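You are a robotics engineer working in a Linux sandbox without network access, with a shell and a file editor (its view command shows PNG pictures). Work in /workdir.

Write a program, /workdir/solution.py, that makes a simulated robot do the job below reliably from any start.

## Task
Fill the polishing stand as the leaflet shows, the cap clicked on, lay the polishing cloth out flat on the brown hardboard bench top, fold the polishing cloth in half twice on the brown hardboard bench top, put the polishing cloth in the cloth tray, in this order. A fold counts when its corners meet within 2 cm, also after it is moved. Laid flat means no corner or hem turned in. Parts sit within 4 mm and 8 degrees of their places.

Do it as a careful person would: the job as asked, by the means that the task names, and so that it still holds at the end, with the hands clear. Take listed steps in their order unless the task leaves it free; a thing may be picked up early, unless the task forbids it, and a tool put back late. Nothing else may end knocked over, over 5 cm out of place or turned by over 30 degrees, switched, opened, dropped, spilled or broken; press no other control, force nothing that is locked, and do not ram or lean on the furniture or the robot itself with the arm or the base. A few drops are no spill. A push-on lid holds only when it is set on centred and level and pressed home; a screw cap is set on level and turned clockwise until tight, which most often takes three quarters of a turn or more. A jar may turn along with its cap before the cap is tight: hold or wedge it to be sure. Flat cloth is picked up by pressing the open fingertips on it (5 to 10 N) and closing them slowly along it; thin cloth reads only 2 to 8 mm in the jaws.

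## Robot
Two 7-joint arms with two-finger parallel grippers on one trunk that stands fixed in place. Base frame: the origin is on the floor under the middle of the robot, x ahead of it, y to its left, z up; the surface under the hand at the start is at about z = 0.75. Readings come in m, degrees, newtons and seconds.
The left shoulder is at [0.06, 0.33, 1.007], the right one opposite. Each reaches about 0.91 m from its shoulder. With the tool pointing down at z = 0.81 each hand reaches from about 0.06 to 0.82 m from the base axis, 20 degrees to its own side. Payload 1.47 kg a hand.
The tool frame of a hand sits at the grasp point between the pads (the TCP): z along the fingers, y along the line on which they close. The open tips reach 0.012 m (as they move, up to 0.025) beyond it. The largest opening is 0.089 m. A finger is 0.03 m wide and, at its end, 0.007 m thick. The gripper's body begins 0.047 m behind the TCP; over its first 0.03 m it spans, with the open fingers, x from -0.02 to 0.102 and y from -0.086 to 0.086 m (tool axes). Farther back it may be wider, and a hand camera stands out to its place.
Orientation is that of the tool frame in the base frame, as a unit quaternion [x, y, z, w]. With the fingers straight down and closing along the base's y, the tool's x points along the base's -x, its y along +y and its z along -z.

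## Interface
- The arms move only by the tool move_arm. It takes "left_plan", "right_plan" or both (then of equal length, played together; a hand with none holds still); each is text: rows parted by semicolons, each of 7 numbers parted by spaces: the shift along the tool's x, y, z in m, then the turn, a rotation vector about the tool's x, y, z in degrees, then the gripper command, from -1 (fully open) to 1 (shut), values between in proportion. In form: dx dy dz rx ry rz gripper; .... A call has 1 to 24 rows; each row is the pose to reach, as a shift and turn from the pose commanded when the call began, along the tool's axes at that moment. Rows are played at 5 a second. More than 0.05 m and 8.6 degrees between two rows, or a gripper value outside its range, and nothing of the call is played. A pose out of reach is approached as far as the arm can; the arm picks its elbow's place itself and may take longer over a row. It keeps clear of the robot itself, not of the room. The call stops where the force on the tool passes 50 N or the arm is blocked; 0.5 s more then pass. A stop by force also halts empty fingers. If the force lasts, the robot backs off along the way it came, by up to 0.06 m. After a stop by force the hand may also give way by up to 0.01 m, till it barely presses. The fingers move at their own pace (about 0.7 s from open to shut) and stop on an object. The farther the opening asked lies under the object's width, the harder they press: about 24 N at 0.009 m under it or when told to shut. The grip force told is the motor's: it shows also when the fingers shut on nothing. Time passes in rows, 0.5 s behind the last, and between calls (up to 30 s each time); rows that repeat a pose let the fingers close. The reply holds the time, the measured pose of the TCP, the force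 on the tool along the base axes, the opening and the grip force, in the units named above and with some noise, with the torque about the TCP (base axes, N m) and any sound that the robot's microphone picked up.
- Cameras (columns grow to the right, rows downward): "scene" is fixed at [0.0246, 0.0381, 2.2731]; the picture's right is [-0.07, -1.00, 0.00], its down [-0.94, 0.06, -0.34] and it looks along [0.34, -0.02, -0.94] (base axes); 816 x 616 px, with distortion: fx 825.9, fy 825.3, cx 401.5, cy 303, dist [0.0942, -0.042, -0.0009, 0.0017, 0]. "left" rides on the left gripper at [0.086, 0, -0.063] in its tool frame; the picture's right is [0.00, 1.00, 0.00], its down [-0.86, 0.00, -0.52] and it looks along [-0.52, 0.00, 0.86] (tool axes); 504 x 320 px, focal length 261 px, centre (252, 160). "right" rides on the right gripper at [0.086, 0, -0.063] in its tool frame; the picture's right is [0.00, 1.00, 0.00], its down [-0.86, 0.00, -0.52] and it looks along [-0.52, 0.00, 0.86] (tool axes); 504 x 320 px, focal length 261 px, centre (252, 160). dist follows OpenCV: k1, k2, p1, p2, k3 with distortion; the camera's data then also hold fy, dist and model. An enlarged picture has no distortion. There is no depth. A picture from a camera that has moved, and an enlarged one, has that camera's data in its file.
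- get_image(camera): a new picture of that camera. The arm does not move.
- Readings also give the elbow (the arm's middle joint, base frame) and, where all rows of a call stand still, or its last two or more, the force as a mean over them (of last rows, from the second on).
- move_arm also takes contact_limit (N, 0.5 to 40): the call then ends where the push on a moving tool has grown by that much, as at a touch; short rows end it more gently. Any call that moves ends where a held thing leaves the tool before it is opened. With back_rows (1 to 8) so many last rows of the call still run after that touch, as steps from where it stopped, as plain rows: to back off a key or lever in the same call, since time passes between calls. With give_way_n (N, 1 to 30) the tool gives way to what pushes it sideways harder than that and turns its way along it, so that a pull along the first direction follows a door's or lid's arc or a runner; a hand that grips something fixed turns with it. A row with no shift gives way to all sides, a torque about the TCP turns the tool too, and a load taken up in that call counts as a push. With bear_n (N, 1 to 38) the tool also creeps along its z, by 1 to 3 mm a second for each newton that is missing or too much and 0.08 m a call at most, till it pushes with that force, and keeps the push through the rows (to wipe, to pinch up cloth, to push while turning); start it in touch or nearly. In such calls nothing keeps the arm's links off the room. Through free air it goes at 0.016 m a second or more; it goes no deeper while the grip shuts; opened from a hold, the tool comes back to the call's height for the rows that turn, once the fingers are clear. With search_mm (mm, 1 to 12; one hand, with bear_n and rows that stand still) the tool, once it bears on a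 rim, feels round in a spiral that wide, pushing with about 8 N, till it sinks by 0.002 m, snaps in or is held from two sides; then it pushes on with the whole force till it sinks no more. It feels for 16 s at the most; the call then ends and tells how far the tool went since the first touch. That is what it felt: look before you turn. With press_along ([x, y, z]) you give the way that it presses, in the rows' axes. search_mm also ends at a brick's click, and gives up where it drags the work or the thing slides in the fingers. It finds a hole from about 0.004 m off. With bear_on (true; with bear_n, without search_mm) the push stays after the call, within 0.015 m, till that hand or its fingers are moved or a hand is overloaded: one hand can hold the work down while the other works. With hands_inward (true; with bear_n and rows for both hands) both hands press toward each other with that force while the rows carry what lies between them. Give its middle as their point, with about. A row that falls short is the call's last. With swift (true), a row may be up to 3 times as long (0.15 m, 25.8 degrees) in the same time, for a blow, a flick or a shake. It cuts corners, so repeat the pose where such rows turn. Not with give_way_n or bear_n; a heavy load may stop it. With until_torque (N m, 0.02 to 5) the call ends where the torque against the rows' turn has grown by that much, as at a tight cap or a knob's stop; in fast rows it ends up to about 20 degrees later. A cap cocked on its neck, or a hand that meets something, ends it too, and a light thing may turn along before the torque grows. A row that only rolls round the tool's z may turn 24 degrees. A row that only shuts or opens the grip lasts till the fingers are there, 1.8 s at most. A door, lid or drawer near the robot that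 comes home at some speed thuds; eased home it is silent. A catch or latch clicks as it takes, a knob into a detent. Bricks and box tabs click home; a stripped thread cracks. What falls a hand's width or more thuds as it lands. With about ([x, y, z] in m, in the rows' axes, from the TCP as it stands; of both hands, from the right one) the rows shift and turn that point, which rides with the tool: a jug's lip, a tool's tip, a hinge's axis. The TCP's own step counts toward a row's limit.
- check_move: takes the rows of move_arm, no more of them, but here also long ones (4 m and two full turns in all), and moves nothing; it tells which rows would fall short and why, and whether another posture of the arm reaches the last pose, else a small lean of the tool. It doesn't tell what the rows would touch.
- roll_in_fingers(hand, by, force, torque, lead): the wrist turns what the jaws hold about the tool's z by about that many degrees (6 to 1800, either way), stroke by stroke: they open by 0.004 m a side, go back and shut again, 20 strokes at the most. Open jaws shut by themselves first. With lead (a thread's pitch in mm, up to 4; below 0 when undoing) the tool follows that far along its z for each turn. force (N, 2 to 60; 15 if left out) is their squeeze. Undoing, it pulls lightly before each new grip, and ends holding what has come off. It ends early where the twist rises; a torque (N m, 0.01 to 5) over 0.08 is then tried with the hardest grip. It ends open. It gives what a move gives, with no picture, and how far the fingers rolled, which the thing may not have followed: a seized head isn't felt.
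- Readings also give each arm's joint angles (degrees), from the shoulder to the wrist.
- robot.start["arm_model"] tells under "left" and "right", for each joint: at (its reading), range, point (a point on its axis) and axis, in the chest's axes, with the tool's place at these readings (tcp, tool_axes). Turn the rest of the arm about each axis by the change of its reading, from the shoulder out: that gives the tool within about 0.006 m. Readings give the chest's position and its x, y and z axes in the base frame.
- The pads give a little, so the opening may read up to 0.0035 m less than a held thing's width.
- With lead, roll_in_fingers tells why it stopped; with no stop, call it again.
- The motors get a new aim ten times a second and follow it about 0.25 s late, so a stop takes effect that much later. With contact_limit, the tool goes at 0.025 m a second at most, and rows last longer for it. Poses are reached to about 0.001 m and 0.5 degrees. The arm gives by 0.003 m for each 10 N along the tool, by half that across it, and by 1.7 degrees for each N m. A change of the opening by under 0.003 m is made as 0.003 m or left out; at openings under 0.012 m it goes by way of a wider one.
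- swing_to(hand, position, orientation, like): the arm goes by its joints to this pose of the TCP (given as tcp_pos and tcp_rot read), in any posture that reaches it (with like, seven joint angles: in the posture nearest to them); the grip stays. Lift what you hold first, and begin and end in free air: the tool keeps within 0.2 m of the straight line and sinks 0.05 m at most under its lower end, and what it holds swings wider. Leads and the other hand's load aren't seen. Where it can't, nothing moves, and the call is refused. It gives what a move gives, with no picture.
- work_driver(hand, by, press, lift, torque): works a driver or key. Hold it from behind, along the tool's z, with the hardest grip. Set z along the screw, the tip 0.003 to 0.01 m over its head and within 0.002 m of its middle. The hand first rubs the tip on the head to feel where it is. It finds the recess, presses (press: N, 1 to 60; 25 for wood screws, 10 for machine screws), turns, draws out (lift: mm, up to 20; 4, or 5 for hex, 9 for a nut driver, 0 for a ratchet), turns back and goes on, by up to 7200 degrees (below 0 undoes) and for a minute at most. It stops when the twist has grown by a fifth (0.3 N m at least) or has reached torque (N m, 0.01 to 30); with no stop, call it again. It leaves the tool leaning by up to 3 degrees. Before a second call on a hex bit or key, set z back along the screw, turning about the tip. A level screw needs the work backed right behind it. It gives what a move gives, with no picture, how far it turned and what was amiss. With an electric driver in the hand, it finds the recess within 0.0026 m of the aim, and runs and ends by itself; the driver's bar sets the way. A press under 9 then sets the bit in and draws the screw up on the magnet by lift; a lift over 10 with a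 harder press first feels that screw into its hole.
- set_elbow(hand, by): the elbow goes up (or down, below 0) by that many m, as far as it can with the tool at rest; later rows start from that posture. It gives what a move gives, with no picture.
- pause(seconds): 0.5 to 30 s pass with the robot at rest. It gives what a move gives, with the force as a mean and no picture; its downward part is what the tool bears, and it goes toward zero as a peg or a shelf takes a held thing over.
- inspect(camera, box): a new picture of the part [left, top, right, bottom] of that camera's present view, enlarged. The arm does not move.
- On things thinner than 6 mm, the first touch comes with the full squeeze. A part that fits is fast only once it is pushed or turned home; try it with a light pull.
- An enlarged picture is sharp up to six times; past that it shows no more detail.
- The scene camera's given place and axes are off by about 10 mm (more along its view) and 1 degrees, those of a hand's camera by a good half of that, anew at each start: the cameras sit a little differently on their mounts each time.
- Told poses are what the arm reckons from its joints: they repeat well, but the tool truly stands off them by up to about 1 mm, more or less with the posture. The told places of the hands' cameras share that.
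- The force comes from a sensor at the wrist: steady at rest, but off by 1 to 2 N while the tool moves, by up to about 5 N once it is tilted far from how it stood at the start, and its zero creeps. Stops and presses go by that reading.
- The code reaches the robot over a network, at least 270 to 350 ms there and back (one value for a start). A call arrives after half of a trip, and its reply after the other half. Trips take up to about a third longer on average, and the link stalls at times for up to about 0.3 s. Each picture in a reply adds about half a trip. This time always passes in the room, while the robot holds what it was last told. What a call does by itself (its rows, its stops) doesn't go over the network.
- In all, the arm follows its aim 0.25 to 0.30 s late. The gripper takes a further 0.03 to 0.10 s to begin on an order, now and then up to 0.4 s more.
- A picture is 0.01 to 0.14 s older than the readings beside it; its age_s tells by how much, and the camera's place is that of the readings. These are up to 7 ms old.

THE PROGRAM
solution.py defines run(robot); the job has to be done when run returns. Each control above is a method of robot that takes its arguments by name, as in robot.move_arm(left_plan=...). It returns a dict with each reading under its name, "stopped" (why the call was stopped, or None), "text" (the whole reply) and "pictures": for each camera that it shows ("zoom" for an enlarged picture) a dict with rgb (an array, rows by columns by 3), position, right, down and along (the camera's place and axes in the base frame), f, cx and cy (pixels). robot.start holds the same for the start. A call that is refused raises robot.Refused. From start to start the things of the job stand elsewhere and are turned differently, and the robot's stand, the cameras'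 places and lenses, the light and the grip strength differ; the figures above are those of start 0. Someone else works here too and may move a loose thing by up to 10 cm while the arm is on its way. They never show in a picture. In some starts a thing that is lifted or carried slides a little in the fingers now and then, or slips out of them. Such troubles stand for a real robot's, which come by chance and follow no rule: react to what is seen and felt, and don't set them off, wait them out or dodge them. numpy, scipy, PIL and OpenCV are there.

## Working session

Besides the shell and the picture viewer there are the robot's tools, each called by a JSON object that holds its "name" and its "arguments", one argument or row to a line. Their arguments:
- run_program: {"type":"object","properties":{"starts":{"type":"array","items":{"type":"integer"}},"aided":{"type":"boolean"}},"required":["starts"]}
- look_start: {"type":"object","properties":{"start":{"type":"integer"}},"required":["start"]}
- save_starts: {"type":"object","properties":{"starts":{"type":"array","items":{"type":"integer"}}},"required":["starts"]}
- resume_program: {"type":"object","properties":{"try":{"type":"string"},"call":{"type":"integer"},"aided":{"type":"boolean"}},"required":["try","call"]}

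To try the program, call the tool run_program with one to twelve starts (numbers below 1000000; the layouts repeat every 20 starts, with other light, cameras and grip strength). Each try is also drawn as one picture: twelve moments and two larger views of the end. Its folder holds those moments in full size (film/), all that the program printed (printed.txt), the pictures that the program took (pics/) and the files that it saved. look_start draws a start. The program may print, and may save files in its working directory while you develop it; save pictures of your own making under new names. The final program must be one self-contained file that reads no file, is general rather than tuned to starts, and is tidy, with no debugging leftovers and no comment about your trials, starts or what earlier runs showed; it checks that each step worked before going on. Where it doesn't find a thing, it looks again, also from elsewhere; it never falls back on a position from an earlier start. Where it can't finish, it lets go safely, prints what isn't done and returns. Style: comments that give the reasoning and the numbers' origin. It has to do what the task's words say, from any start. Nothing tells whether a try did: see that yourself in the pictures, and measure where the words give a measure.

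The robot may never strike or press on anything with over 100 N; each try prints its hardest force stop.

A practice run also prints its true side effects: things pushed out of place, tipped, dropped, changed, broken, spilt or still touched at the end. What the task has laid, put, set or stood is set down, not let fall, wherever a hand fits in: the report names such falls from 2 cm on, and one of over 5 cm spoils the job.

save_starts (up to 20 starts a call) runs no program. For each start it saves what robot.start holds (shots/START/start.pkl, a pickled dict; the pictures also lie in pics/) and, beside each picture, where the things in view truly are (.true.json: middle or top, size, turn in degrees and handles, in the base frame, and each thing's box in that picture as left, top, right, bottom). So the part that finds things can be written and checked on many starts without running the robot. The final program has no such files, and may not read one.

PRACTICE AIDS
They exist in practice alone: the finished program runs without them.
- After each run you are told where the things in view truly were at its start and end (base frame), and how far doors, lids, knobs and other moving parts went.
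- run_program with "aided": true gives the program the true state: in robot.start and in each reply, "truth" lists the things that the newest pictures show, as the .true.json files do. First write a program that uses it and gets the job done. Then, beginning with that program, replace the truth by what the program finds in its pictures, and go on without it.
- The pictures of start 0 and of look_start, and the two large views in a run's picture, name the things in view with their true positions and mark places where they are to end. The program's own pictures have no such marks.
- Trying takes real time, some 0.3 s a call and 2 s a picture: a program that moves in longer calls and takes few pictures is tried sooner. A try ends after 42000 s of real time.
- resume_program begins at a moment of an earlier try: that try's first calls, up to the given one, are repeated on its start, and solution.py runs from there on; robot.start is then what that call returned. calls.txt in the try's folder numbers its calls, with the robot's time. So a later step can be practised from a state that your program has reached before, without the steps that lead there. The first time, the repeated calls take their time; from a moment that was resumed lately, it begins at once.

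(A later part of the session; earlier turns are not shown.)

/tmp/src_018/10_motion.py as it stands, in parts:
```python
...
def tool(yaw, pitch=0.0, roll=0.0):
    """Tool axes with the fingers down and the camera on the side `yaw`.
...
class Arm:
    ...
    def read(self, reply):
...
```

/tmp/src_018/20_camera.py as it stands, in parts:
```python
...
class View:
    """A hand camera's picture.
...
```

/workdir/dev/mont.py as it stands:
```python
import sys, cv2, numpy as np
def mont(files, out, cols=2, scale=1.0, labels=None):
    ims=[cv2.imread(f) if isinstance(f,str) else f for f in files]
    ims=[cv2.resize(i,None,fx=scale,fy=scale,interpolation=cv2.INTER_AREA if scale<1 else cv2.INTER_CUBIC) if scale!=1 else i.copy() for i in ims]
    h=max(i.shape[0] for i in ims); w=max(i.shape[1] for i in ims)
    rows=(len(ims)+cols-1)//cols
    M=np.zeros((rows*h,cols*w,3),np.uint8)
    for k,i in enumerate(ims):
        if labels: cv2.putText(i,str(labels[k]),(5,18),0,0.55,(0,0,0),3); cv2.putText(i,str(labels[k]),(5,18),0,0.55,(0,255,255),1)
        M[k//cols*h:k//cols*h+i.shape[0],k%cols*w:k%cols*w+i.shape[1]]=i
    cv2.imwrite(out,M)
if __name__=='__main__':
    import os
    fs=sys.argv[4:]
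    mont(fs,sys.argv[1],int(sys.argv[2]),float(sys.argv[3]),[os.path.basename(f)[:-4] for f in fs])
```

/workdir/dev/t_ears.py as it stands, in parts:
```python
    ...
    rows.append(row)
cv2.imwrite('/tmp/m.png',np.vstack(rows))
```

```bash
cd /workdir; cat src/40_kit.py
```

```text
# ----------------------------------------------------------------------------
# The stand and its parts as the left hand's camera sees them
# ----------------------------------------------------------------------------

# Camera x, y, yaw and pitch for looking over the left arm's side of the bench. The
# yaws are spread widely, which is what shows up an error in the camera's mounting.
SURVEY = [(0.42, 0.10, -60, 25), (0.50, 0.20, -95, 10), (0.56, 0.20, -15, 38), (0.47, 0.38, 0, 27),
          (0.54, 0.58, 25, 38), (0.50, 0.62, 95, 10), (0.40, 0.70, 65, 28)]
SURVEY_HEIGHT = 0.42    # keeps the whole hand above the leaflet, which is 0.265 m tall
HOVER = 0.15            # the TCP over the bench when looking at a part: the tips clear the capped bottle
CAP_SEAT = 0.0775       # the cap's foot over the bottle's when it is home
LEAFLET = list(zip(BARS, POCKETS)) + [(WHEEL, xy) for xy in PEGS] + [(BOTTLE, RING), (CAP, RING)]
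BOTTLE_SLOT, CAP_SLOT = 8, 9
SURE = 0.45             # a part that is where its model is rates over 0.6, a wrong pose under 0.35


class Kit:
    """The stand and its parts as last seen. `placed` holds those that are home, by their slot in LEAFLET."""

    def __init__(self, rig, bench):
        self.rig, self.arm, self.bench = rig, rig.left, bench
        self.stand = None
        self.loose, self.placed = [], {}
        self.cloth = np.zeros((0, 3))

    @property
    def z(self):
        return self.bench.z

    @property
    def wanted(self):
        return [slot for slot in range(len(LEAFLET)) if slot not in self.placed]

    @property
    def parts(self):
        return self.loose + list(self.placed.values())

    def seat(self, slot):
        """The pose in which a part is to end."""
        if slot == CAP_SLOT:
            return self.placed[BOTTLE_SLOT].T @ frame([0, 0, CAP_SEAT])
        return self.stand.T @ frame(at(LEAFLET[slot][1], PLATE_TOP))

    def stands(self, thing):
        """Whether a part stands on the bench the right way up."""
        return thing.tilt < 1 and abs(thing.T[2, 3] - self.z) < 0.001

    def obstacles(self, near, *without):
        """Points on all that the hand must not touch; if a place is given, those within 0.3 m of it."""
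        things = [thing.cloud for thing in [self.stand] + self.parts if thing not in without]
        points = np.concatenate(things + [self.cloth, self.bench.leaflet])
        return points if near is None else points[np.linalg.norm((points - near)[:, :2], axis=1) < 0.3]

    # The whole side of the bench

    def view_from(self, poses):
        return self.rig.views_from(self.arm, poses, self.z + HOVER + 0.01)

    def overview(self, turned):
        return self.view_from([camera_pose([x, y, self.z + SURVEY_HEIGHT], yaw + turned, pitch)
                               for x, y, yaw, pitch in SURVEY])

    def close_views(self):
        middle = self.stand.T[:3, 3] + [-0.01, 0, 0.02]
        return self.view_from([aimed_pose(middle, *how) for how in ((90, 0, 0.25), (0, 35, 0.25), (-90, 0, 0.25))])

    def calibrate(self, views):
        mount, z, agreed = fit_mount(views, BENCH_HEIGHT)
        log("calibrate", mount, z, agreed)  #D
        if agreed >= 30:
            self.arm.mount, self.bench.z = mount, z
        for view in views:
            view.correct(self.arm.mount)

    def begin(self):
        """Calibrate the camera, measure the stand closely and find the parts."""
        self.rig.swing(self.arm, *camera_pose([*SURVEY[0][:2], self.z + SURVEY_HEIGHT], *SURVEY[0][2:]))
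        for turned in (0, 15, -15):
            views = self.overview(turned)
            self.calibrate(views)
            if self.find_stand(views):
                break
        else:
            raise Trouble("the stand was not found")
        views += self.close_views()
        self.calibrate(views)
        self.find_stand(views)
        self.bench.add(views)
        self.bench.find_leaflet(views, self.stand)
        self.find_parts(views)

    def survey(self, turned):
        """Look at everything anew, after something was not as expected."""
        views, self.loose = self.overview(turned), []
        self.find_stand(views)
        self.find_parts(views + self.check_stand())

    def find_stand(self, views):
        T, rating = find_fixture(STAND, [view.without(self.placed.values()) for view in views],
                                 self.bench.chart, self.z, 1.0)
        log("stand", T[:3, 3], heading(T[:, 0]), rating)  #D
        if rating > 0.3:
            self.stand = self.stand or Thing(STAND, T)
            self.move_stand(T)
        return rating > 0.3

    def move_stand(self, T):
        for thing in self.placed.values():
            thing.T = T @ np.linalg.inv(self.stand.T) @ thing.T
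        self.stand.T = T

    def check_stand(self):
        """Look the stand over from three sides, and note which parts are in their seats."""
        views = self.close_views()
        self.find_stand(views)
        for slot, (shape, _) in enumerate(LEAFLET):
            known = self.placed.pop(slot, None)
            if slot == CAP_SLOT and BOTTLE_SLOT not in self.placed:
                break
            thing = known or Thing(shape, self.seat(slot))
            rating = self.refit(thing, views, (0.003, 0.003, 0.002, 0, 0, 0.1))
            off = np.linalg.norm(thing.T[:3, 3] - self.seat(slot)[:3, 3])
            log("  check", slot, bool(known), "%.2f off %.1f" % (rating, 1000 * off))  #D
            # A part that was felt to go home needs less proof. A seat leaves
            # 2 mm of play; the rest of the 7 allows for the measurement.
            if rating > (0.2 if known else 0.55) and off < 0.007:
                self.placed[slot] = thing
        return views

    def find_parts(self, views):
        """List the parts that are still loose; where two explain one spot, the better fit wins."""
        chart, shapes = self.bench.chart, [LEAFLET[slot][0] for slot in self.wanted]
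        beside = cv2.fillConvexPoly(self.bench.clear.copy(), chart.pixel(moved(
            self.stand.T, rectangle([0, 0], 0.065, 0.12, 0))).round().astype(np.int32), 0)
        self.loose = []
        self.choose([(rating, Thing(shape, T)) for shape in dict.fromkeys(shapes)
                     for T, rating in find_standing(shape, views, chart, self.z, beside, 10 if shape is CAP else 7)],
                    shapes, SURE)
        rest = [view.without(self.parts) for view in views]
        lacking = [shape for shape in dict.fromkeys(shapes)
                   if shapes.count(shape) > sum(thing.shape is shape for thing in self.loose)]
        self.choose([(rating, Thing(shape, T)) for shape in lacking
                     for T, rating in find_fallen(shape, rest, chart, self.z, self.bench.clear, 5)
                     + find_standing(shape, rest, chart, self.z, beside, 3)], shapes, 0.2)
        # The cloth is an obstacle too: what looks yellow from most sides, level by level.
        levels = []
        for height in np.arange(0.002, 0.08, 0.006):
            yellow = opened((votes(views, "yellow", chart, self.z + height) > 0.7) * beside, 3)
            levels.append(chart.points(self.z + height + 0.003)[::2, ::2][yellow[::2, ::2] > 0])
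        self.cloth = np.concatenate(levels)
        for thing in self.loose:
            if thing.shape in (CAP, WHEEL):
                self.cloth = self.cloth[np.linalg.norm((self.cloth - thing.middle)[:, :2], axis=1)
                                        > thing.shape.width / 2 + 0.003]

    def choose(self, found, shapes, least):
        for rating, thing in sorted(found, key=lambda entry: -entry[0]):
            overlaps = any(np.linalg.norm((thing.middle - other.middle)[:2])
                           < 0.4 * (thing.shape.width + other.shape.width) for other in self.loose)
            surplus = sum(other.shape is thing.shape for other in self.loose) >= shapes.count(thing.shape)
            if rating > least and not (overlaps or surplus):
                self.loose.append(thing)
                log("  found", thing.shape.name, thing.middle, "%.2f tilt %.0f" % (rating, thing.tilt))  #D

    # Single parts

    def screened(self, view, thing):
        """The view without the parts that stand before the thing."""
        distance = np.linalg.norm(thing.middle - view.place)
        return view.without([other for other in self.parts if other is not thing
                             and np.linalg.norm(other.middle - view.place) < distance])

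    def refit(self, thing, views, slack=ON_BENCH):
        """Fit the thing anew near where it was; returns how sure that is."""
        guesses = [frame([x, y, 0]) @ thing.T for x, y in ((0, 0), (0.004, 0), (-0.004, 0), (0, 0.004), (0, -0.004))]
        if thing.shape.symmetry:
            guesses += [thing.T @ frame([0, 0, 0], turn(UP, yaw)) for yaw in (-20, 20)]
        slack = np.array(slack) * [1, 1, 1, 1, 1, bool(thing.shape.symmetry) or thing.tilt > 1]
        T, rating = best_pose(thing.shape, guesses, [self.screened(view, thing) for view in views], slack)
        log("  refit", thing.shape.name, "%.2f" % rating, T[:3, 3], (T[:3, 3] - thing.T[:3, 3]) * 1000)  #D
        if rating > 0.4:
            thing.T = T
        return rating

    def examine(self, thing):
        """Find out from close by, and from three sides, how a fallen part lies; False if it is not there."""
        points = self.obstacles(None, thing)
        poses = [aimed_pose(thing.middle, self.arm.azimuth(thing.middle) + aside, pitch, 0.24)
                 for aside, pitch in ((-80, 5), (0, 30), (80, 5))]
        views = [self.screened(view, thing) for view in self.view_from(
            [(p, R) for p, R in poses if self.arm.reaches(p, R) and clearance(hand_boxes(OPEN), p, R, points) > 0.015])]
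        if not views:
            return False
        T, rating = best_pose(thing.shape, [thing.T], views, ANYHOW)
        if rating < 0.7:
            other, better = best_pose(thing.shape, fallen_poses(thing.shape, thing.middle, (90, 45, 15, 0)), views, ANYHOW)
            T, rating = (other, better) if better > rating + 0.03 else (T, rating)
        thing.T = T
        log("  examined", thing.shape.name, thing.middle, "%.2f tilt %.0f" % (rating, thing.tilt))  #D
        if thing.tilt < 8 and abs(T[2, 3] - self.z) < 0.004:
            thing.T = frame(at(T[:3, 3], self.z), turn(UP, heading(T[:, 0])))
        return rating > 0.35

    def gapes(self, cap, view):
        """Whether a cap shows its hollow: a ring of edge inside its top, which is otherwise plain."""
        points, tangents = polyline(moved(cap.T, circle([0, 0], 0.009, CAP.height)), 0.002)
        strength = find_edges(view, points, tangents, 0.0008)[2]
        log("  gapes", np.percentile(strength, [25, 50, 75]))  #D
        return np.median(strength) > 25

    def sight_seat(self, view, slot):
        """Measure the stand again, as feeling for a seat may have pushed it; for the cap, the bottle."""
        base = self.placed[BOTTLE_SLOT] if slot == CAP_SLOT else self.stand
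        view = view if slot == CAP_SLOT else view.without(self.placed.values())
        guesses = [frame([x, y, 0]) @ base.T for x, y in ((0, 0), (0.004, 0), (-0.004, 0), (0, 0.004), (0, -0.004))]
        T, rating = best_pose(base.shape, guesses, [view], (0.002, 0.002, 0, 0, 0, 0.01), (0.003, 0.0015, 0.001))
        log("  base %.2f" % rating, (T[:3, 3] - base.T[:3, 3]) * 1000, heading(T[:, 0]))  #D
        if rating > 0.3 and slot == CAP_SLOT:
            base.T = T
        elif rating > 0.3:
            self.move_stand(T)
```

```bash
cd /workdir; cat src/42_fill.py
```

```text
# ----------------------------------------------------------------------------
# Filling the stand
# ----------------------------------------------------------------------------

# Height of the fingertips over a part's foot: low on the part, yet clear of the
# pocket's or the ring's rim when it is set down.
GRIP_HEIGHT = {**dict.fromkeys(BARS, 0.030), WHEEL: 0.004, BOTTLE: 0.033, CAP: 0.004}
# How far a part goes down from the first touch of its seat.
DEPTH = {**dict.fromkeys(BARS, BLOCK_TOP - PLATE_TOP), WHEEL: PEG_TOP - PLATE_TOP,
         BOTTLE: RING_TOP - PLATE_TOP, CAP: BOTTLE.height - CAP_SEAT}
BOTTLE_BODY = 0.063     # the height up to which the bottle has its full width
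RELEASE = 0.009         # how much wider than a part the fingers open to let it go
PITCHES = (60, 45, 30, 15, 0, -15, -30, -45)     # beyond these the wrist or the camera comes too low
SLID = (0.0001, 0.0005, 0.003, 0, 0.01, 0)       # slack of a carried part in the tool's axes: it may slide down


class Grasp:
    """A way to grip a part: the tool's pose in the part's frame and the opening to come down with.

    cost: what it is worth, in m of room, to avoid it; rest: the part's axes after righting it.
    """

    def __init__(self, cost, pose, opening, rest=None):
        self.cost, self.pose, self.opening, self.rest = cost, pose, opening, rest
        self.room = 0.0


class Filler:
    """The left hand's work on the parts. A part's `hold` is its pose in the tool frame."""

    def __init__(self, kit):
        self.kit, self.rig, self.arm, self.z = kit, kit.rig, kit.arm, kit.z

    def fill(self):
        """Put all parts in their places; after any setback, everything is looked at anew."""
        kit, setbacks = self.kit, 0
        for _ in range(4 * len(LEAFLET)):
            if kit.wanted and self.step():
                continue
            if not kit.wanted:
                clicked = self.rig.snapped or self.press_cap()
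                kit.check_stand()
                if clicked and not kit.wanted:
                    return
            setbacks += 1
            if setbacks > 10:
                break
            self.rise()
            kit.survey(15 * (setbacks % 3 - 1))
        raise Trouble("the %s is not home" % LEAFLET[min(kit.wanted, default=CAP_SLOT)][0].name)

    def step(self):
        """Stand up a fallen part that can be got at, or else put one in its place; False if that fails."""
        kit = self.kit
        self.rig.unwind(self.arm)
        fallen = [thing for thing in kit.loose if not kit.stands(thing)]
        ready = [(thing, slot) for slot in kit.wanted for thing in kit.loose
                 if thing.shape is LEAFLET[slot][0] and kit.stands(thing)
                 and (slot != CAP_SLOT or BOTTLE_SLOT in kit.placed)]
        for thing in fallen:
            grasp = self.righting_grasp(thing)
            if grasp and (grasp.room > 0.001 or not ready):
                log("== right", thing.shape.name, self.rig.reply["clock"])  #D
                return self.stand_up(thing)
        for thing, slot in ready:
            if self.plain_grasp(thing):
                log("==", thing.shape.name, slot, self.rig.reply["clock"])  #D
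                return self.place(thing, slot)
        return False

    def rise(self):
        self.rig.go(self.arm, at(self.arm.p, max(self.z + HOVER, self.arm.p[2] + 0.02)), step=0.015)

    def holds(self, shape):
        return abs(self.arm.width + 0.0005 - shape.width) < 0.004

    # Choosing a grasp

    def roomiest(self, thing, grasps):
        """The grasp in reach that has the most room for its cost, or None; 12 mm are room enough."""
        points, best, chosen = self.kit.obstacles(thing.middle, thing), -1.0, None
        for grasp in sorted(grasps, key=lambda grasp: grasp.cost):
            if 0.012 - grasp.cost <= best:
                break
            p, R = split(thing.T @ grasp.pose)
            grasp.room = clearance(hand_boxes(grasp.opening) + finger_boxes(thing.shape.width)[:4], p, R, points)
            # Touching something at all is worse than any cost.
            merit = min(grasp.room, 0.012) - grasp.cost - 0.02 * (grasp.room < 0.001)
            if merit > best and self.arm.passes(p, R, points) and self.arm.reaches(at(p, self.z + HOVER), R):
                best, chosen = merit, grasp
        return chosen

    def plain_grasp(self, thing):
        """For a part that stands: square and central, unless reach or neighbours call for a lean, shift or rise."""
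        shape, grasps = thing.shape, []
        for yaw, pitch in itertools.product(range(0, 360, shape.symmetry or 15), (0, 15, -15, 30)):
            R = tool(yaw, pitch)
            tip = UP * (GRIP_HEIGHT[shape] + 0.01 + 0.016 * abs(math.sin(math.radians(pitch)))) + 0.01 * R[:, 2]
            for shift, rise, play in itertools.product((0, 0.007, -0.007), (0, 0.012) if shape.height > 0.05 else (0,),
                                                       (0.020, 0.012)):
                cost = 2e-4 * abs(pitch) + 0.4 * abs(shift) + 0.2 * rise - 0.15 * play
                pose = frame(tip - tip_reach(shape.width) * R[:, 2] + at(direction(yaw) * shift, rise), R)
                grasps.append(Grasp(cost + 2e-5 * abs(self.arm.twist(*split(thing.T @ pose))), pose, shape.width + play))
        return self.roomiest(thing, grasps)

    def righting_grasp(self, thing):
        """For a fallen part: across it, so that pitching the hand sets it upright.

        Where that cannot be done in one go, the part is first laid on its side in the open.
        """
        shape, grasps = thing.shape, []
        for T in [thing.T] if shape in (BOTTLE, CAP) else [thing.T, thing.upended]:
            axis = T[:3, 2]
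            level = abs(axis[2]) > (0.9 if shape.symmetry else 0.98)
            yaws = heading(T[:, 0] if level else axis) + np.arange(0, 360, (shape.symmetry or 45) if level else 180)
            for yaw, pitch, goal in itertools.product(yaws, PITCHES, (0, 90, -90)):
                tilt = heading([axis[2], axis[:2] @ direction(yaw)])
                swing = wrap(tilt - goal)
                if PITCHES[-1] - 5 <= pitch + swing <= PITCHES[0] + 5 and (goal == 0 or abs(tilt) > 45):
                    grasps += self.swinging_grasps(thing, tool(yaw, pitch), swing,
                                                   5e-5 * abs(pitch + swing / 2 - 10) + 0.012 * abs(goal / 90))
        return self.roomiest(thing, grasps)

    def swinging_grasps(self, thing, R, swing, cost):
        """The grasps with the tool's axes R that keep the hand off the bench both before and after a swing."""
        shape, grasps, swung = thing.shape, [], turn(R[:, 1], swing)
        boxes, tip, length = hand_boxes(shape.width), tip_reach(shape.width), min(shape.height, BOTTLE_BODY)
        spine = moved(thing.T, np.linspace([0, 0, 0], [0, 0, length], 20)) - thing.middle
        cloud = thing.cloud[::3] - thing.middle
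        for ahead, rise in itertools.product(np.arange(-0.03, 0.031, 0.002), np.arange(-0.004, 0.022, 0.002)):
            p = at(ahead * unit(R[:2, 0]), rise) - (tip - 0.012) * R[:, 2]
            local = (spine - p) @ R
            covered = length * np.mean((np.abs(local[:, 0]) < 0.014) & (np.abs(local[:, 2] - tip + 0.018) < 0.017))
            # The pads must cover 5 mm of the part's axis; it may be let go 3 mm over the bench.
            if (covered > 0.005 and lowest(boxes, thing.middle + p, R) > self.z + 0.0015
                    and lowest(boxes, swung @ p, swung @ R) > (cloud @ swung[2]).min() - 0.002
                    and clearance(boxes[6:], p, R, cloud) > 0.002):
                grasps += [Grasp(cost - 0.4 * min(covered, 0.02) + 0.1 * abs(local[:, 0].mean()) - 0.15 * play,
                                 np.linalg.inv(thing.T) @ frame(thing.middle + p, R), shape.width + play,
                                 swung @ thing.T[:3, :3]) for play in (0.020, 0.012)]
        return sorted(grasps, key=lambda grasp: grasp.cost)[:120:3]

    # Picking up

    def hover(self, thing):
        """Look at a part from above its grasp, and from the sides if in doubt; False if it is not there."""
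        views, grasp = [], self.plain_grasp(thing)
        p, axes = split(thing.T @ grasp.pose)
        p = at(p, self.z + HOVER)
        for aside in (0, 70, -70):
            R = turn(UP, aside) @ axes
            if self.arm.reaches(p, R):
                self.rig.travel({self.arm: (p, R, max(grasp.opening, 0.055))}, p[2])
                views.append(self.rig.look(self.arm))
                rating = self.kit.refit(thing, views)
                if rating > 0.65 or rating < 0.1:
                    break
        if rating > 0.4 and thing.shape is CAP and self.kit.gapes(thing, views[-1]):
            thing.T = thing.upended
        return rating > 0.4

    def take(self, thing, grasp):
        """Go down over a part and grip it; returns its hold, or None."""
        rig, arm, shape = self.rig, self.arm, thing.shape
        p, R = split(thing.T @ grasp.pose)
        above = max(self.z + HOVER, self.z + 0.12 - lowest(hand_boxes(grasp.opening), at(p, 0), R))
        rig.travel({arm: (at(p, above), R, grasp.opening)}, above)
        # With the fingertips 12 mm over it, a last look: it may have been moved meanwhile.
        over = thing.cloud[:, 2].max() + 0.012 - lowest(finger_boxes(grasp.opening), p, R)
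        stop = rig.go(arm, p + UP * over, R, step=0.01)
        slack = ON_BENCH if self.kit.stands(thing) else (0.002, 0.002, 0, 0, 0, 0.02)
        if not stop and self.kit.refit(thing, [rig.look(arm)], slack) > 0.3:
            p, R = split(thing.T @ grasp.pose)
            rig.follow({arm: [(at(p, arm.p[2]), R, None), (p, R, None)]}, 0.005, contact_limit=4)
            log("  down", (arm.p - p) * 1000)  #D
            if arm.p[2] < p[2] + 0.003:
                rig.set_grip(arm, 0.0, 2)
                log("  held %.4f" % arm.width, arm.force)  #D
                if self.holds(shape):
                    # The pads centre the part between them and turn a bar square to themselves.
                    hold = np.linalg.inv(arm.pose) @ thing.T
                    hold = frame([0, -moved(hold, [0, 0, shape.height / 2])[1], 0]) @ hold
                    hold[:3, :3] = grasp.pose[:3, :3].T
                    return hold
                rig.set_grip(arm, grasp.opening)
        self.rise()
        return None

    def measure_hold(self, shape, hold, view, slack):
        """Where a picture shows the part in the fingers; `slack` is in the tool's axes."""
        guesses = [view.tool @ frame([0, 0, slid]) @ hold for slid in ((0, 0.004, 0.008, 0.013) if slack[2] else (0,))]
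        T, rating = best_pose(shape, guesses, [view], slack, axes=view.tool[:3, :3])
        seen = np.linalg.inv(view.tool) @ T
        log("  hold %.2f" % rating, (moved(seen, [0, 0, 0]) - hold[:3, 3]) * 1000, rotvec(seen[:3, :3] @ hold[:3, :3].T)[1])  #D
        return seen if rating > 0.4 else hold

    # Carrying and setting down

    def carry(self, thing, hold, goal):
        """Bring the held part to a pose; returns its hold there, or None if it is lost or does not get there."""
        for _ in range(3):
            stop = self.rig.follow({self.arm: self.low_way(thing, hold, *split(goal @ np.linalg.inv(hold)))}, 0.02)
            log("  carried", stop, self.arm.width, self.arm.p)  #D
            if not self.holds(thing.shape):
                break
            if not stop:
                return hold
            hold = self.measure_hold(thing.shape, hold, self.rig.look(self.arm), SLID)
        return None

    def low_way(self, thing, hold, p, R):
        """The way for a held part, no higher over things than need be: should it slip, it falls little."""
        arm, points = self.arm, self.kit.obstacles(None, thing)
        held = moved(hold, thing.shape.points)
        boxes = hand_boxes(thing.shape.width) + [(held.min(axis=0), held.max(axis=0))]
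        way = [(arm.p, arm.R)] + arm.route(p, R, 0.015)
        heights = []
        for place, axes in way:
            z = self.z + 0.014 - lowest(boxes, at(place, 0.0), axes)
            while z < self.z + 0.2 and clearance(boxes, at(place, z), axes, points) < 0.011:
                z += 0.004
            heights.append(z)
        heights[0], heights[-1] = max(heights[0], arm.p[2] + 0.012), max(heights[-1], p[2])
        # The arm follows late and cuts corners, so it rises two rows early, and by ramps.
        heights = ndimage.maximum_filter1d(heights, 5)
        steps = np.arange(len(way))
        heights = (heights - 0.012 * np.abs(steps - steps[:, None])).max(axis=1)
        rows = [(at(place, z), axes, None) for (place, axes), z in zip(way, heights)]
        return rows[:1] + rows + [(p, R, None)]

    def free_pose(self, thing, hold, rest):
        """A pose for the held part on the open bench near the hand, with its axes `rest` turned as need be."""
        kit, arm, shape = self.kit, self.arm, thing.shape
        points = kit.obstacles(None, thing)
        spots = kit.bench.chart.points(0)[::10, ::10, :2][kit.bench.clear[::10, ::10] > 0]
        spots = spots[kit.bench.chart.lookup(kit.bench.inland, spots) > 0.05]
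        # A part that is laid on its side needs room for the pitched hand, and is best righted from across the arm.
        upright = rest[2, 2] > 0.7
        aim = 0 if upright else wrap(arm.azimuth(arm.p) + 90 - heading(rest[:, 2]), 180)
        crowding = np.maximum(0, (0.06 if upright else 0.1) - spatial.cKDTree(points[:, :2]).query(spots)[0])
        cost = (np.linalg.norm(spots - arm.p[:2], axis=1) + 10 * crowding
                + 3 * np.maximum(0, np.abs(np.linalg.norm(spots - arm.shoulder, axis=1) - 0.45) - 0.12))
        for xy, yaw in itertools.product(spots[np.argsort(cost)[:40]], sorted(range(-150, 181, 30), key=abs)):
            axes = turn(UP, aim + yaw) @ rest
            pose = frame(at(xy - axes[:2, 2] * shape.height / 2, self.z - (shape.points @ axes[2]).min(initial=0)), axes)
            p, R = split(pose @ np.linalg.inv(hold))
            if (clearance(hand_boxes(shape.width + 0.02), p, R, points) > 0.012
                    and arm.passes(p, R, points) and arm.reaches(at(p, self.z + HOVER), R)):
                thing.T = pose
                grasp = None if upright else self.righting_grasp(thing)
                if upright or grasp and abs(grasp.rest[2, 2]) > 0.7:
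                    return pose
        raise Trouble("there is no room to set the %s down" % shape.name)

    def set_aside(self, thing, hold, rest):
        """Set the held part down on the open bench; False if it is lost on the way."""
        rig, arm = self.rig, self.arm
        pose = self.free_pose(thing, hold, rest)
        arrived = self.carry(thing, hold, frame(0.016 * UP) @ pose) is not None
        if self.holds(thing.shape):
            self.let_go(arm.p[2] - self.z if not arrived else 0.022, thing.shape.width + 2 * RELEASE)
        return arrived

    def let_go(self, drop, opening):
        """Go down until the hand or its load touches, then open and rise."""
        self.rig.go(self.arm, self.arm.p - drop * UP, step=0.003, contact_limit=3)
        self.rig.set_grip(self.arm, opening, 2)
        self.rise()

    def stand_up(self, thing):
        """Grip a fallen part and set it down upright on the open bench."""
        if not self.kit.examine(thing):
            return False
        if self.kit.stands(thing):
            return True
        grasp = self.righting_grasp(thing)
        hold = self.take(thing, grasp) if grasp else None
        if hold is None:
            return False
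        log("  righting room %.4f pitch %.0f" % (grasp.room, math.degrees(math.asin(-self.arm.R[2, 0]))))  #D
        if grasp.rest[2, 2] < -0.7:
            hold = Thing(thing.shape, hold).upended
        return self.set_aside(thing, hold, turn(UP, heading(grasp.rest[:, 0])) if abs(grasp.rest[2, 2]) > 0.7 else grasp.rest)

    # Putting in

    def place(self, thing, slot):
        """Pick up a part that stands on the bench and put it in its slot."""
        if not self.hover(thing):
            return False
        if not self.kit.stands(thing):
            return True
        grasp = self.plain_grasp(thing)
        hold = self.take(thing, grasp) if grasp else None
        if hold is None:
            return False
        # One picture cannot tell a shift across the pads from one along them. While the
        # part stands on the bench only the first is open; later only sliding down is.
        hold = self.measure_hold(thing.shape, hold, self.rig.look(self.arm), (0.002, 0.0005, 0, 0, 0, 0))
        axes, spin = thing.T[:3, :3], self.best_release(thing, slot, hold)
        if spin is None or not self.insert(thing, slot, hold, spin):
            if self.holds(thing.shape):
                self.set_aside(thing, hold, axes)
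            return False
        self.rig.set_grip(self.arm, thing.shape.width + RELEASE)
        self.rig.go(self.arm, at(self.arm.p, max(self.z + HOVER, self.arm.p[2] + 0.04)), step=0.015)
        thing.T = self.kit.seat(slot) @ spin
        if self.kit.refit(thing, [self.rig.look(self.arm)], (0.002, 0.002, 0.001, 0, 0, 0.1)) < 0.3:
            return False
        self.kit.loose.remove(thing)
        self.kit.placed[slot] = thing
        return True

    def best_release(self, thing, slot, hold):
        """The turn of the part in its seat that leaves the opened hand the most room; None if out of reach."""
        shape, seat = thing.shape, self.kit.seat(slot)
        points = self.kit.obstacles(seat[:3, 3], thing, self.kit.placed.get(BOTTLE_SLOT) if shape is CAP else None)
        points = points[points[:, 2] > seat[2, 3] + 0.001]
        options = []
        for yaw in range(0, 360, shape.symmetry or 15):
            spin = frame([0, 0, 0], turn(UP, yaw))
            p, R = split(seat @ spin @ np.linalg.inv(hold))
            if self.arm.reaches(p, R) and self.arm.reaches(p + 0.05 * UP, R):
                room = clearance(hand_boxes(shape.width + RELEASE), p, R, points)
                options.append((min(room, 0.006) - 1e-5 * abs(self.arm.twist(p, R)), spin))
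        return max(options, key=lambda option: option[0], default=(0, None))[1]

    def insert(self, thing, slot, hold, spin):
        """Carry the held part over its seat and lower it in; True once it bears at the seat's depth."""
        rig, arm, kit, shape = self.rig, self.arm, self.kit, thing.shape

        def pose(over):
            return split(frame(UP * over) @ kit.seat(slot) @ spin @ np.linalg.inv(hold))

        hold = self.carry(thing, hold, frame(UP * (DEPTH[shape] + 0.014)) @ kit.seat(slot) @ spin)
        for search in (4, 7, 10) if hold is not None else ():
            view = rig.look(arm)
            hold = self.measure_hold(shape, hold, view, SLID)
            thing.T = view.tool @ hold
            kit.sight_seat(view.without([thing]), slot)
            rig.go(arm, *pose(DEPTH[shape] + 0.005), step=0.01)
            touched = rig.go(arm, *pose(-0.007), step=0.003, contact_limit=4)
            log("  inserted over %.4f" % (arm.p[2] - pose(0)[0][2]), arm.force, bool(touched))  #D
            if not touched and arm.force[2] < 1:
                # Nothing is there: the stand has been moved.
                return False
            if arm.p[2] - pose(0)[0][2] > 0.005 and self.holds(shape):
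                # It stands on the rim: feel round for the way in. The cap needs up to 35 N.
                rig.stay([arm], 3, bear_n=36 if shape is CAP else 8, search_mm=search,
                         press_along=[float(x) for x in -arm.R[2]])
                log("  searched", rig.reply["stopped"], rig.reply.get("heard"), (arm.p - pose(0)[0]) * 1000, arm.force)  #D
            if not self.holds(shape) or arm.p[2] - pose(0)[0][2] < 0.005:
                return True
            rig.go(arm, *pose(DEPTH[shape] + 0.014), step=0.01)
        return False

    def press_cap(self):
        """Press on the cap with the shut fingertips, harder and harder; True if it is home."""
        rig, arm, seat = self.rig, self.arm, self.kit.seat(CAP_SLOT)
        top = moved(self.kit.placed[CAP_SLOT].T, [0, 0, CAP.height]) + UP * tip_reach(0)
        rig.travel({arm: (top + UP * 0.03, tool(heading(arm.R[:, 0])), 0.0)}, top[2] + 0.03)
        rig.go(arm, top + UP * 0.012, step=0.008)
        rig.go(arm, top - UP * 0.006, step=0.002, contact_limit=3)
        log("  cap touch", arm.tip[2] - self.z, arm.force)  #D
        for force, rows in ((15, 6), (36, 6), (38, 15)):
            if not rig.snapped:
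                rig.stay([arm], rows, bear_n=force)
        rig.stay([arm], 6, bear_n=5)
        proud = arm.tip[2] - seat[2, 3] - CAP.height
        log("  cap snapped", rig.snapped, "proud %.1f" % (1000 * proud))  #D
        rig.go(arm, arm.p + UP * 0.04, step=0.015)
        # Should the click have gone unheard, the height still tells a cap that is home from a cocked one.
        return rig.snapped or proud < 0.002
```

```bash
cd /workdir; for n in 3 4; do echo "=== $n"; grep -v -E "^  (check|found .* tilt 0$|refit|base|hold|down|carried None)" runs/018_start$n/log.txt | awk '/FILLED|Trouble/{print; exit} {print}' | cut -c1-150 | grep -v TRUTH | tail -n +8 | head -90; done
```

```text
=== 3
  inserted over -0.0000 [ 0.   0.2 -0.2] True
== white bar 1 88.2
  held 0.0253 [-0.4 -0.4 -0.2]
   STOP call 46 stopped in row 6 (left hand): the held thing left the tool; the commanded pose is now the measured one
  carried stopped in row 6 (left hand): the held thing left the tool; the commanded pose is now the measured one 0.0253 [0.3707 0.1953 0.8947]
  inserted over 0.0001 [-0.2 -0.1 -0.1] True
== green bar 2 126.1
  held 0.0248 [-0.6 -0.3 -0.3]
  inserted over -0.0005 [-0.2 -0.3 -0.2] True
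== blue bar 3 158.7
  held 0.0248 [-0.5 -0.6 -0.3]
  inserted over -0.0002 [-0.2 -0.4 -0.5] True
== felt wheel 4 184.9
  held 0.0340 [-0.6 -0.4 -0.2]
  SABOTAGE felt wheel 16 20 [0.4663 0.5    0.828 ]
SURVEY t=206
stand [0.5337 0.4462 0.7503] 0.2632053273966965 0.8875198016011462
stand [0.5338 0.4457 0.7503] 0.27690565173230763 0.8580307371000048
  found felt wheel [0.4632 0.5019 0.7662] 0.91 tilt 18
  found felt wheel [0.6361 0.4105 0.7849] 0.42 tilt 71
== right felt wheel 261.1
  examined felt wheel [0.4631 0.5023 0.7657] 0.88 tilt 19
  held 0.0340 [-0.9 -0.5 -0.6]
  righting room 0.0111 pitch -30
== right felt wheel 298.2
  examined felt wheel [0.6363 0.4063 0.7853] 0.18 tilt 64
SURVEY t=316
stand [0.5336 0.4461 0.7503] 0.20813296178995958 0.8651483989215503
stand [0.5338 0.4457 0.7503] 0.2830557499089365 0.8633877985884713
== felt wheel 4 372.0
  held 0.0329 [-0.8 -0.9 -0.7]
  inserted over 0.0006 [-0.5 -0.6 -0.1] True
== felt wheel 5 397.6
  held 0.0331 [-0.6 -0.5 -0.6]
  inserted over 0.0257 [-0.4 -0.7 -0.8] True
  searched None None [-0.1434  1.476  -1.0866] [-2.5 -0.3  5.9]
== felt wheel 6 440.7
SURVEY t=453
stand [0.5301 0.4464 0.7503] -1.9740601619079559 0.8751378008997037
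stand [0.5303 0.4461 0.7503] -1.9089645690528934 0.8722049479870471
  found felt wheel [0.6313 0.3758 0.7877] 0.47 tilt 52
== right felt wheel 511.1
  examined felt wheel [0.6311 0.3751 0.7856] 0.13 tilt 36
SURVEY t=528
stand [0.5302 0.4467 0.7503] -1.9054313694067326 0.8748919040494558
stand [0.5303 0.4461 0.7503] -1.9026482037409556 0.8578199643322705
  found felt wheel [0.6451 0.4966 0.7831] 0.40 tilt 85
== right felt wheel 583.6
  examined felt wheel [0.6499 0.4936 0.7794] 0.53 tilt 83
SURVEY t=619
stand [0.53   0.4464 0.7503] -1.9498328307844057 0.840648376544903
stand [0.5303 0.4463 0.7503] -1.8597266967001809 0.8473841667488271
== felt wheel 6 656.3
SURVEY t=686
stand [0.5302 0.4464 0.7503] -1.9742245287411448 0.8700581315393368
stand [0.5303 0.4461 0.7503] -1.880707201904281 0.8201977860996571
== felt wheel 6 725.3
SURVEY t=756
stand [0.5301 0.4465 0.7503] -1.9435284961175823 0.88745621612788
stand [0.5303 0.446  0.7503] -1.8773557452056078 0.8322888952700782
  found felt wheel [0.6363 0.4096 0.7839] 0.41 tilt 70
== right felt wheel 812.6
  examined felt wheel [0.6362 0.4056 0.7855] 0.18 tilt 64
SURVEY t=832
stand [0.53   0.4466 0.7503] -1.9686851028005417 0.8380759946033474
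stand [0.5302 0.446  0.7503] -1.916259506544381 0.86049901686632
  found felt wheel [0.6321 0.3774 0.787 ] 0.42 tilt 50
== right felt wheel 893.2
  examined felt wheel [0.6321 0.3752 0.7816] 0.17 tilt 14
SURVEY t=913
stand [0.5302 0.4464 0.7503] -1.9593139299526583 0.8693334293916778
stand [0.5303 0.446  0.7503] -1.889987789561089 0.8591301551824367
== felt wheel 6 975.2
SURVEY t=988
stand [0.5302 0.4466 0.7503] -1.8901146514579357 0.8773300605130834
stand [0.5302 0.4459 0.7503] -1.8966427451410326 0.8740460789740522
  found felt wheel [0.6461 0.4946 0.7813] 0.39 tilt 94
== right felt wheel 1029.6
  examined felt wheel [0.6497 0.491  0.7769] 0.49 tilt 96
Traceback (most recent call last):
  File "solution.py", line 2910, in run
    Filler(kit).fill(); log('FILLED t=%.0f r=%.0f'%(rig.reply['clock'],(time.time()-T0)/60))
=== 4
  held 0.0248 [0.2 0.  0.1]
  inserted over -0.0003 [0.  0.1 0.1] True
== white bar 1 101.8
  held 0.0252 [0.2 0.  0.2]
  inserted over -0.0008 [ 0.2 -0.1  0.3] True
== green bar 2 135.8
  held 0.0248 [0.3 0.1 0.1]
  inserted over 0.0148 [0.6 1.1 0.2] True
  searched stopped in row 3 (left hand): it sank and bears again, or is held from two sides; the commanded pose is now the measured one None [-0.6743 
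== blue bar 3 172.5
  held 0.0248 [ 0.3 -0.1  0. ]
  inserted over -0.0008 [0.5 0.5 0.2] True
== felt wheel 4 200.8
  held 0.0328 [ 0.5 -0.1  0. ]
  inserted over -0.0000 [0.3 0.1 0.7] True
== felt wheel 5 233.9
  held 0.0336 [ 0.5 -0.2  0.2]
  inserted over 0.0003 [0.5 0.  0.4] True
== felt wheel 6 261.8
  held 0.0336 [ 0.3 -0.2  0.1]
  inserted over 0.0005 [ 0.3 -0.3  0. ] True
== felt wheel 7 288.9
  held 0.0328 [0.2 0.  0.1]
  inserted over 0.0289 [-0.1 -0.3  0.5] True
  searched stopped in row 3 (left hand): it sank and bears again, or is held from two sides; the commanded pose is now the measured one None [-1.0867 
== bottle 8 319.8
SURVEY t=327
stand [0.6358 0.3925 0.7494] -0.1098638672151105 0.8092644145282084
stand [0.6349 0.3924 0.7494] -0.19236986330004288 0.7415495826657136
  found bottle [0.3531 0.5881 0.7744] 0.49 tilt 96
== right bottle 366.9
  examined bottle [0.3509 0.588  0.7686] 0.52 tilt 89
  held 0.0384 [-0.1  0.2 -0.3]
  righting room 0.0567 pitch 30
== bottle 8 421.5
SURVEY t=437
stand [0.6359 0.3925 0.7494] -0.16096034192288694 0.8311715614982007
stand [0.6348 0.3925 0.7494] -0.17977075471038956 0.7464174053471971
== bottle 8 476.4
SURVEY t=501
stand [0.895  0.313  0.7494] 176.31792758354715 0.29287456566003517
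stand [0.6349 0.3923 0.7494] -0.14127297755466045 0.739060410256916
== bottle 8 540.5
SURVEY t=564
stand [0.6357 0.3928 0.7494] -0.07650729407919302 0.8081484037390211
stand [0.6349 0.3917 0.7494] -0.22326207588570518 0.7391198188689065
== bottle 8 620.9
SURVEY t=636
stand [0.6358 0.3924 0.7494] -0.047177871991070645 0.7883338816376451
stand [0.6348 0.3925 0.7494] -0.1567203079504362 0.7484795860377192
== bottle 8 675.3
SURVEY t=700
stand [0.8959 0.3132 0.7494] 176.65729182173808 0.2938648788013491
stand [0.6348 0.3923 0.7494] -0.17296337405461668 0.7507689852627761
== bottle 8 740.0
SURVEY t=765
stand [0.6355 0.3929 0.7494] -0.11212948568726357 0.8082305241872368
stand [0.635  0.3915 0.7494] -0.2589877650652732 0.7229792769585426
== bottle 8 823.5
SURVEY t=838
stand [0.6357 0.3923 0.7494] -0.18131589674186252 0.8478685501767358
stand [0.6348 0.3922 0.7494] -0.2175983636773424 0.734668004798026
== bottle 8 877.0
SURVEY t=902
stand [0.8924 0.3135 0.7494] 178.66388738359814 0.29918535174283534
stand [0.635  0.3924 0.7494] -0.20049823909464284 0.7369826604796681
== bottle 8 942.0
SURVEY t=967
stand [0.6355 0.3928 0.7494] -0.1604057328511224 0.8185083818071215
stand [0.6349 0.3917 0.7494] -0.2166256758942463 0.7223401611670577
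== bottle 8 1024.7
Traceback (most recent call last):
  File "solution.py", line 2910, in run
    Filler(kit).fill(); log('FILLED t=%.0f r=%.0f'%(rig.reply['clock'],(time.time()-T0)/60))
```

```bash
cd /workdir; echo == 3; awk '/== felt wheel 6 656/{f=1} f{print; n++} n>7{exit}' runs/018_start3/log.txt | cut -c1-150; grep -E "found felt|TRUTH" runs/018_start3/log.txt | tail -4 | cut -c1-900; echo == 4;  awk '/== bottle 8 319/{f=1} f{print; n++} n>2{exit}' runs/018_start4/log.txt | cut -c1-150; awk '/== bottle 8 476/{f=1} f{print; n++} n>7{exit}' runs/018_start4/log.txt | cut -c1-150; grep -E "found bottle" runs/018_start4/log.txt | head -5; grep TRUTH runs/018_start4/log.txt | tail -1 | grep -o "{'name': '[a-z ]*bottle[^}]*}"; cat dev/load.py
```

```text
== 3
== felt wheel 6 656.3
  refit felt wheel 0.90 [0.3017 0.6372 0.7503] [-0.0571 -0.1241  0.    ]
  refit felt wheel 0.26 [0.3016 0.6373 0.7503] [-0.103   0.0761  0.    ]
SURVEY t=686
stand [0.5302 0.4464 0.7503] -1.9742245287411448 0.8700581315393368
stand [0.5303 0.4461 0.7503] -1.880707201904281 0.8201977860996571
  refit brown bar 0.67 [0.5658 0.5348 0.7576] [ 0.2211  0.3254 -0.5322]
  check 0 True 0.67 off 0.9
  TRUTH survey [{'name': 'compound bar', 'centre': [0.562, 0.408, 0.788], 'yaw': 88.0, 'tilt': 0, 'foot_top_z': [0.758, 0.818]}, {'name': 'felt wheel', 'centre': [0.439, 0.23, 0.76], 'yaw': 81.0, 'tilt': 0, 'foot_top_z': [0.75, 0.77]}, {'name': 'polish cap', 'centre': [0.402, 0.478, 0.758], 'yaw': -77.0, 'tilt': 0, 'foot_top_z': [0.75, 0.767]}]
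  found felt wheel [0.3015 0.6371 0.7603] 0.87 tilt 0
  found felt wheel [0.6461 0.4946 0.7813] 0.39 tilt 94
  TRUTH survey [{'name': 'compound bar', 'centre': [0.562, 0.408, 0.788], 'yaw': 88.0, 'tilt': 0, 'foot_top_z': [0.758, 0.818]}, {'name': 'felt wheel', 'centre': [0.439, 0.23, 0.76], 'yaw': 81.0, 'tilt': 0, 'foot_top_z': [0.75, 0.77]}, {'name': 'polish cap', 'centre': [0.402, 0.478, 0.758], 'yaw': -77.0, 'tilt': 0, 'foot_top_z': [0.75, 0.767]}]
== 4
== bottle 8 319.8
  refit bottle 0.10 [0.3516 0.619  0.7494] [-2.0891 -4.1233  0.    ]
SURVEY t=327
== bottle 8 476.4
  refit bottle 0.40 [0.3763 0.5736 0.7494] [ 5.5252 -3.9441  0.    ]
  refit bottle 0.37 [0.375  0.5701 0.7494] [-1.3324 -3.5824  0.    ]
  refit bottle 0.30 [0.3791 0.5782 0.7494] [2.7903 4.5255 0.    ]
SURVEY t=501
stand [0.895  0.313  0.7494] 176.31792758354715 0.29287456566003517
stand [0.6349 0.3923 0.7494] -0.14127297755466045 0.739060410256916
  refit brown bar 0.71 [0.668  0.4811 0.7565] [ 0.0539 -0.0068  0.1129]
  found bottle [0.3537 0.6232 0.7949] 0.81 tilt 0
  found bottle [0.3531 0.5881 0.7744] 0.49 tilt 96
  found bottle [0.3708 0.5776 0.7949] 0.50 tilt 0
  found bottle [0.3765 0.575  0.7949] 0.55 tilt 0
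  found bottle [0.3795 0.5779 0.7949] 0.46 tilt 0
import glob,pickle,time,sys,os
sys.path.insert(0,'/workdir/dev')
from mont import mont
for f in sorted(glob.glob('/workdir/src/*.py')): exec(compile(open(f).read(),f,'exec'))
np.set_printoptions(precision=4,suppress=True,linewidth=200)
def things(rec):
    T={}
    for q in rec:
        for t in q['truth']: T[(t['name'],tuple(t.get('centre',t.get('top'))))]=t
    return list(T.values())
```

```bash
cd /workdir; cat dev/mont.py; python3 - <<'E'
exec(open('dev/load.py').read())
R=pickle.load(open('runs/018_start3/rec.pkl','rb'))
import re
# pictures around 'felt wheel 6' attempts: low tool
out=[]
for q in R:
    v=View(q['pic'],q['mount'],q['w'],q['bench'])
    if np.linalg.norm(v.tool[:2,3]-[0.3016,0.637])<0.03: out.append(('3 n%d z%.3f'%(q['n'],v.tool[2,3]),v.rgb))
R=pickle.load(open('runs/018_start4/rec.pkl','rb'))
o2=[]
for q in R:
    v=View(q['pic'],q['mount'],q['w'],q['bench'])
    if np.linalg.norm(v.tool[:2,3]-[0.365,0.6])<0.05 and v.tool[2,3]<0.95: o2.append(('4 n%d z%.3f'%(q['n'],v.tool[2,3]),v.rgb)); print(q['n'],[(t['centre'],t['tilt']) for t in q['truth'] if 'bottle' in t['name']])
ims=[]
for t,im in out[:3]+o2[:9]:
    im=im[...,::-1].copy(); cv2.putText(im,t,(5,15),0,0.5,(0,0,255),1); ims.append(im)
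while len(ims)%3: ims.append(ims[0]*0)
cv2.imwrite('/tmp/m.png',np.vstack([np.hstack(ims[i:i+3]) for i in range(0,len(ims),3)]))
E
```

```text
import sys, cv2, numpy as np
def mont(files, out, cols=2, scale=1.0, labels=None):
    ims=[cv2.imread(f) if isinstance(f,str) else f for f in files]
    ims=[cv2.resize(i,None,fx=scale,fy=scale,interpolation=cv2.INTER_AREA if scale<1 else cv2.INTER_CUBIC) if scale!=1 else i.copy() for i in ims]
    h=max(i.shape[0] for i in ims); w=max(i.shape[1] for i in ims)
    rows=(len(ims)+cols-1)//cols
    M=np.zeros((rows*h,cols*w,3),np.uint8)
    for k,i in enumerate(ims):
        if labels: cv2.putText(i,str(labels[k]),(5,18),0,0.55,(0,0,0),3); cv2.putText(i,str(labels[k]),(5,18),0,0.55,(0,255,255),1)
        M[k//cols*h:k//cols*h+i.shape[0],k%cols*w:k%cols*w+i.shape[1]]=i
    cv2.imwrite(out,M)
if __name__=='__main__':
    import os
    fs=sys.argv[4:]
    mont(fs,sys.argv[1],int(sys.argv[2]),float(sys.argv[3]),[os.path.basename(f)[:-4] for f in fs])
154 []
177 []
181 []
184 []
196 []
198 []
200 []
223 []
225 []
227 []
250 []
252 []
254 []
280 []
282 []
284 []
308 []
310 []
312 []
336 []
338 []
340 []
366 []
368 []
370 []
393 []
395 []
397 []
421 []
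423 []
425 []
451 []
453 []
455 []
```

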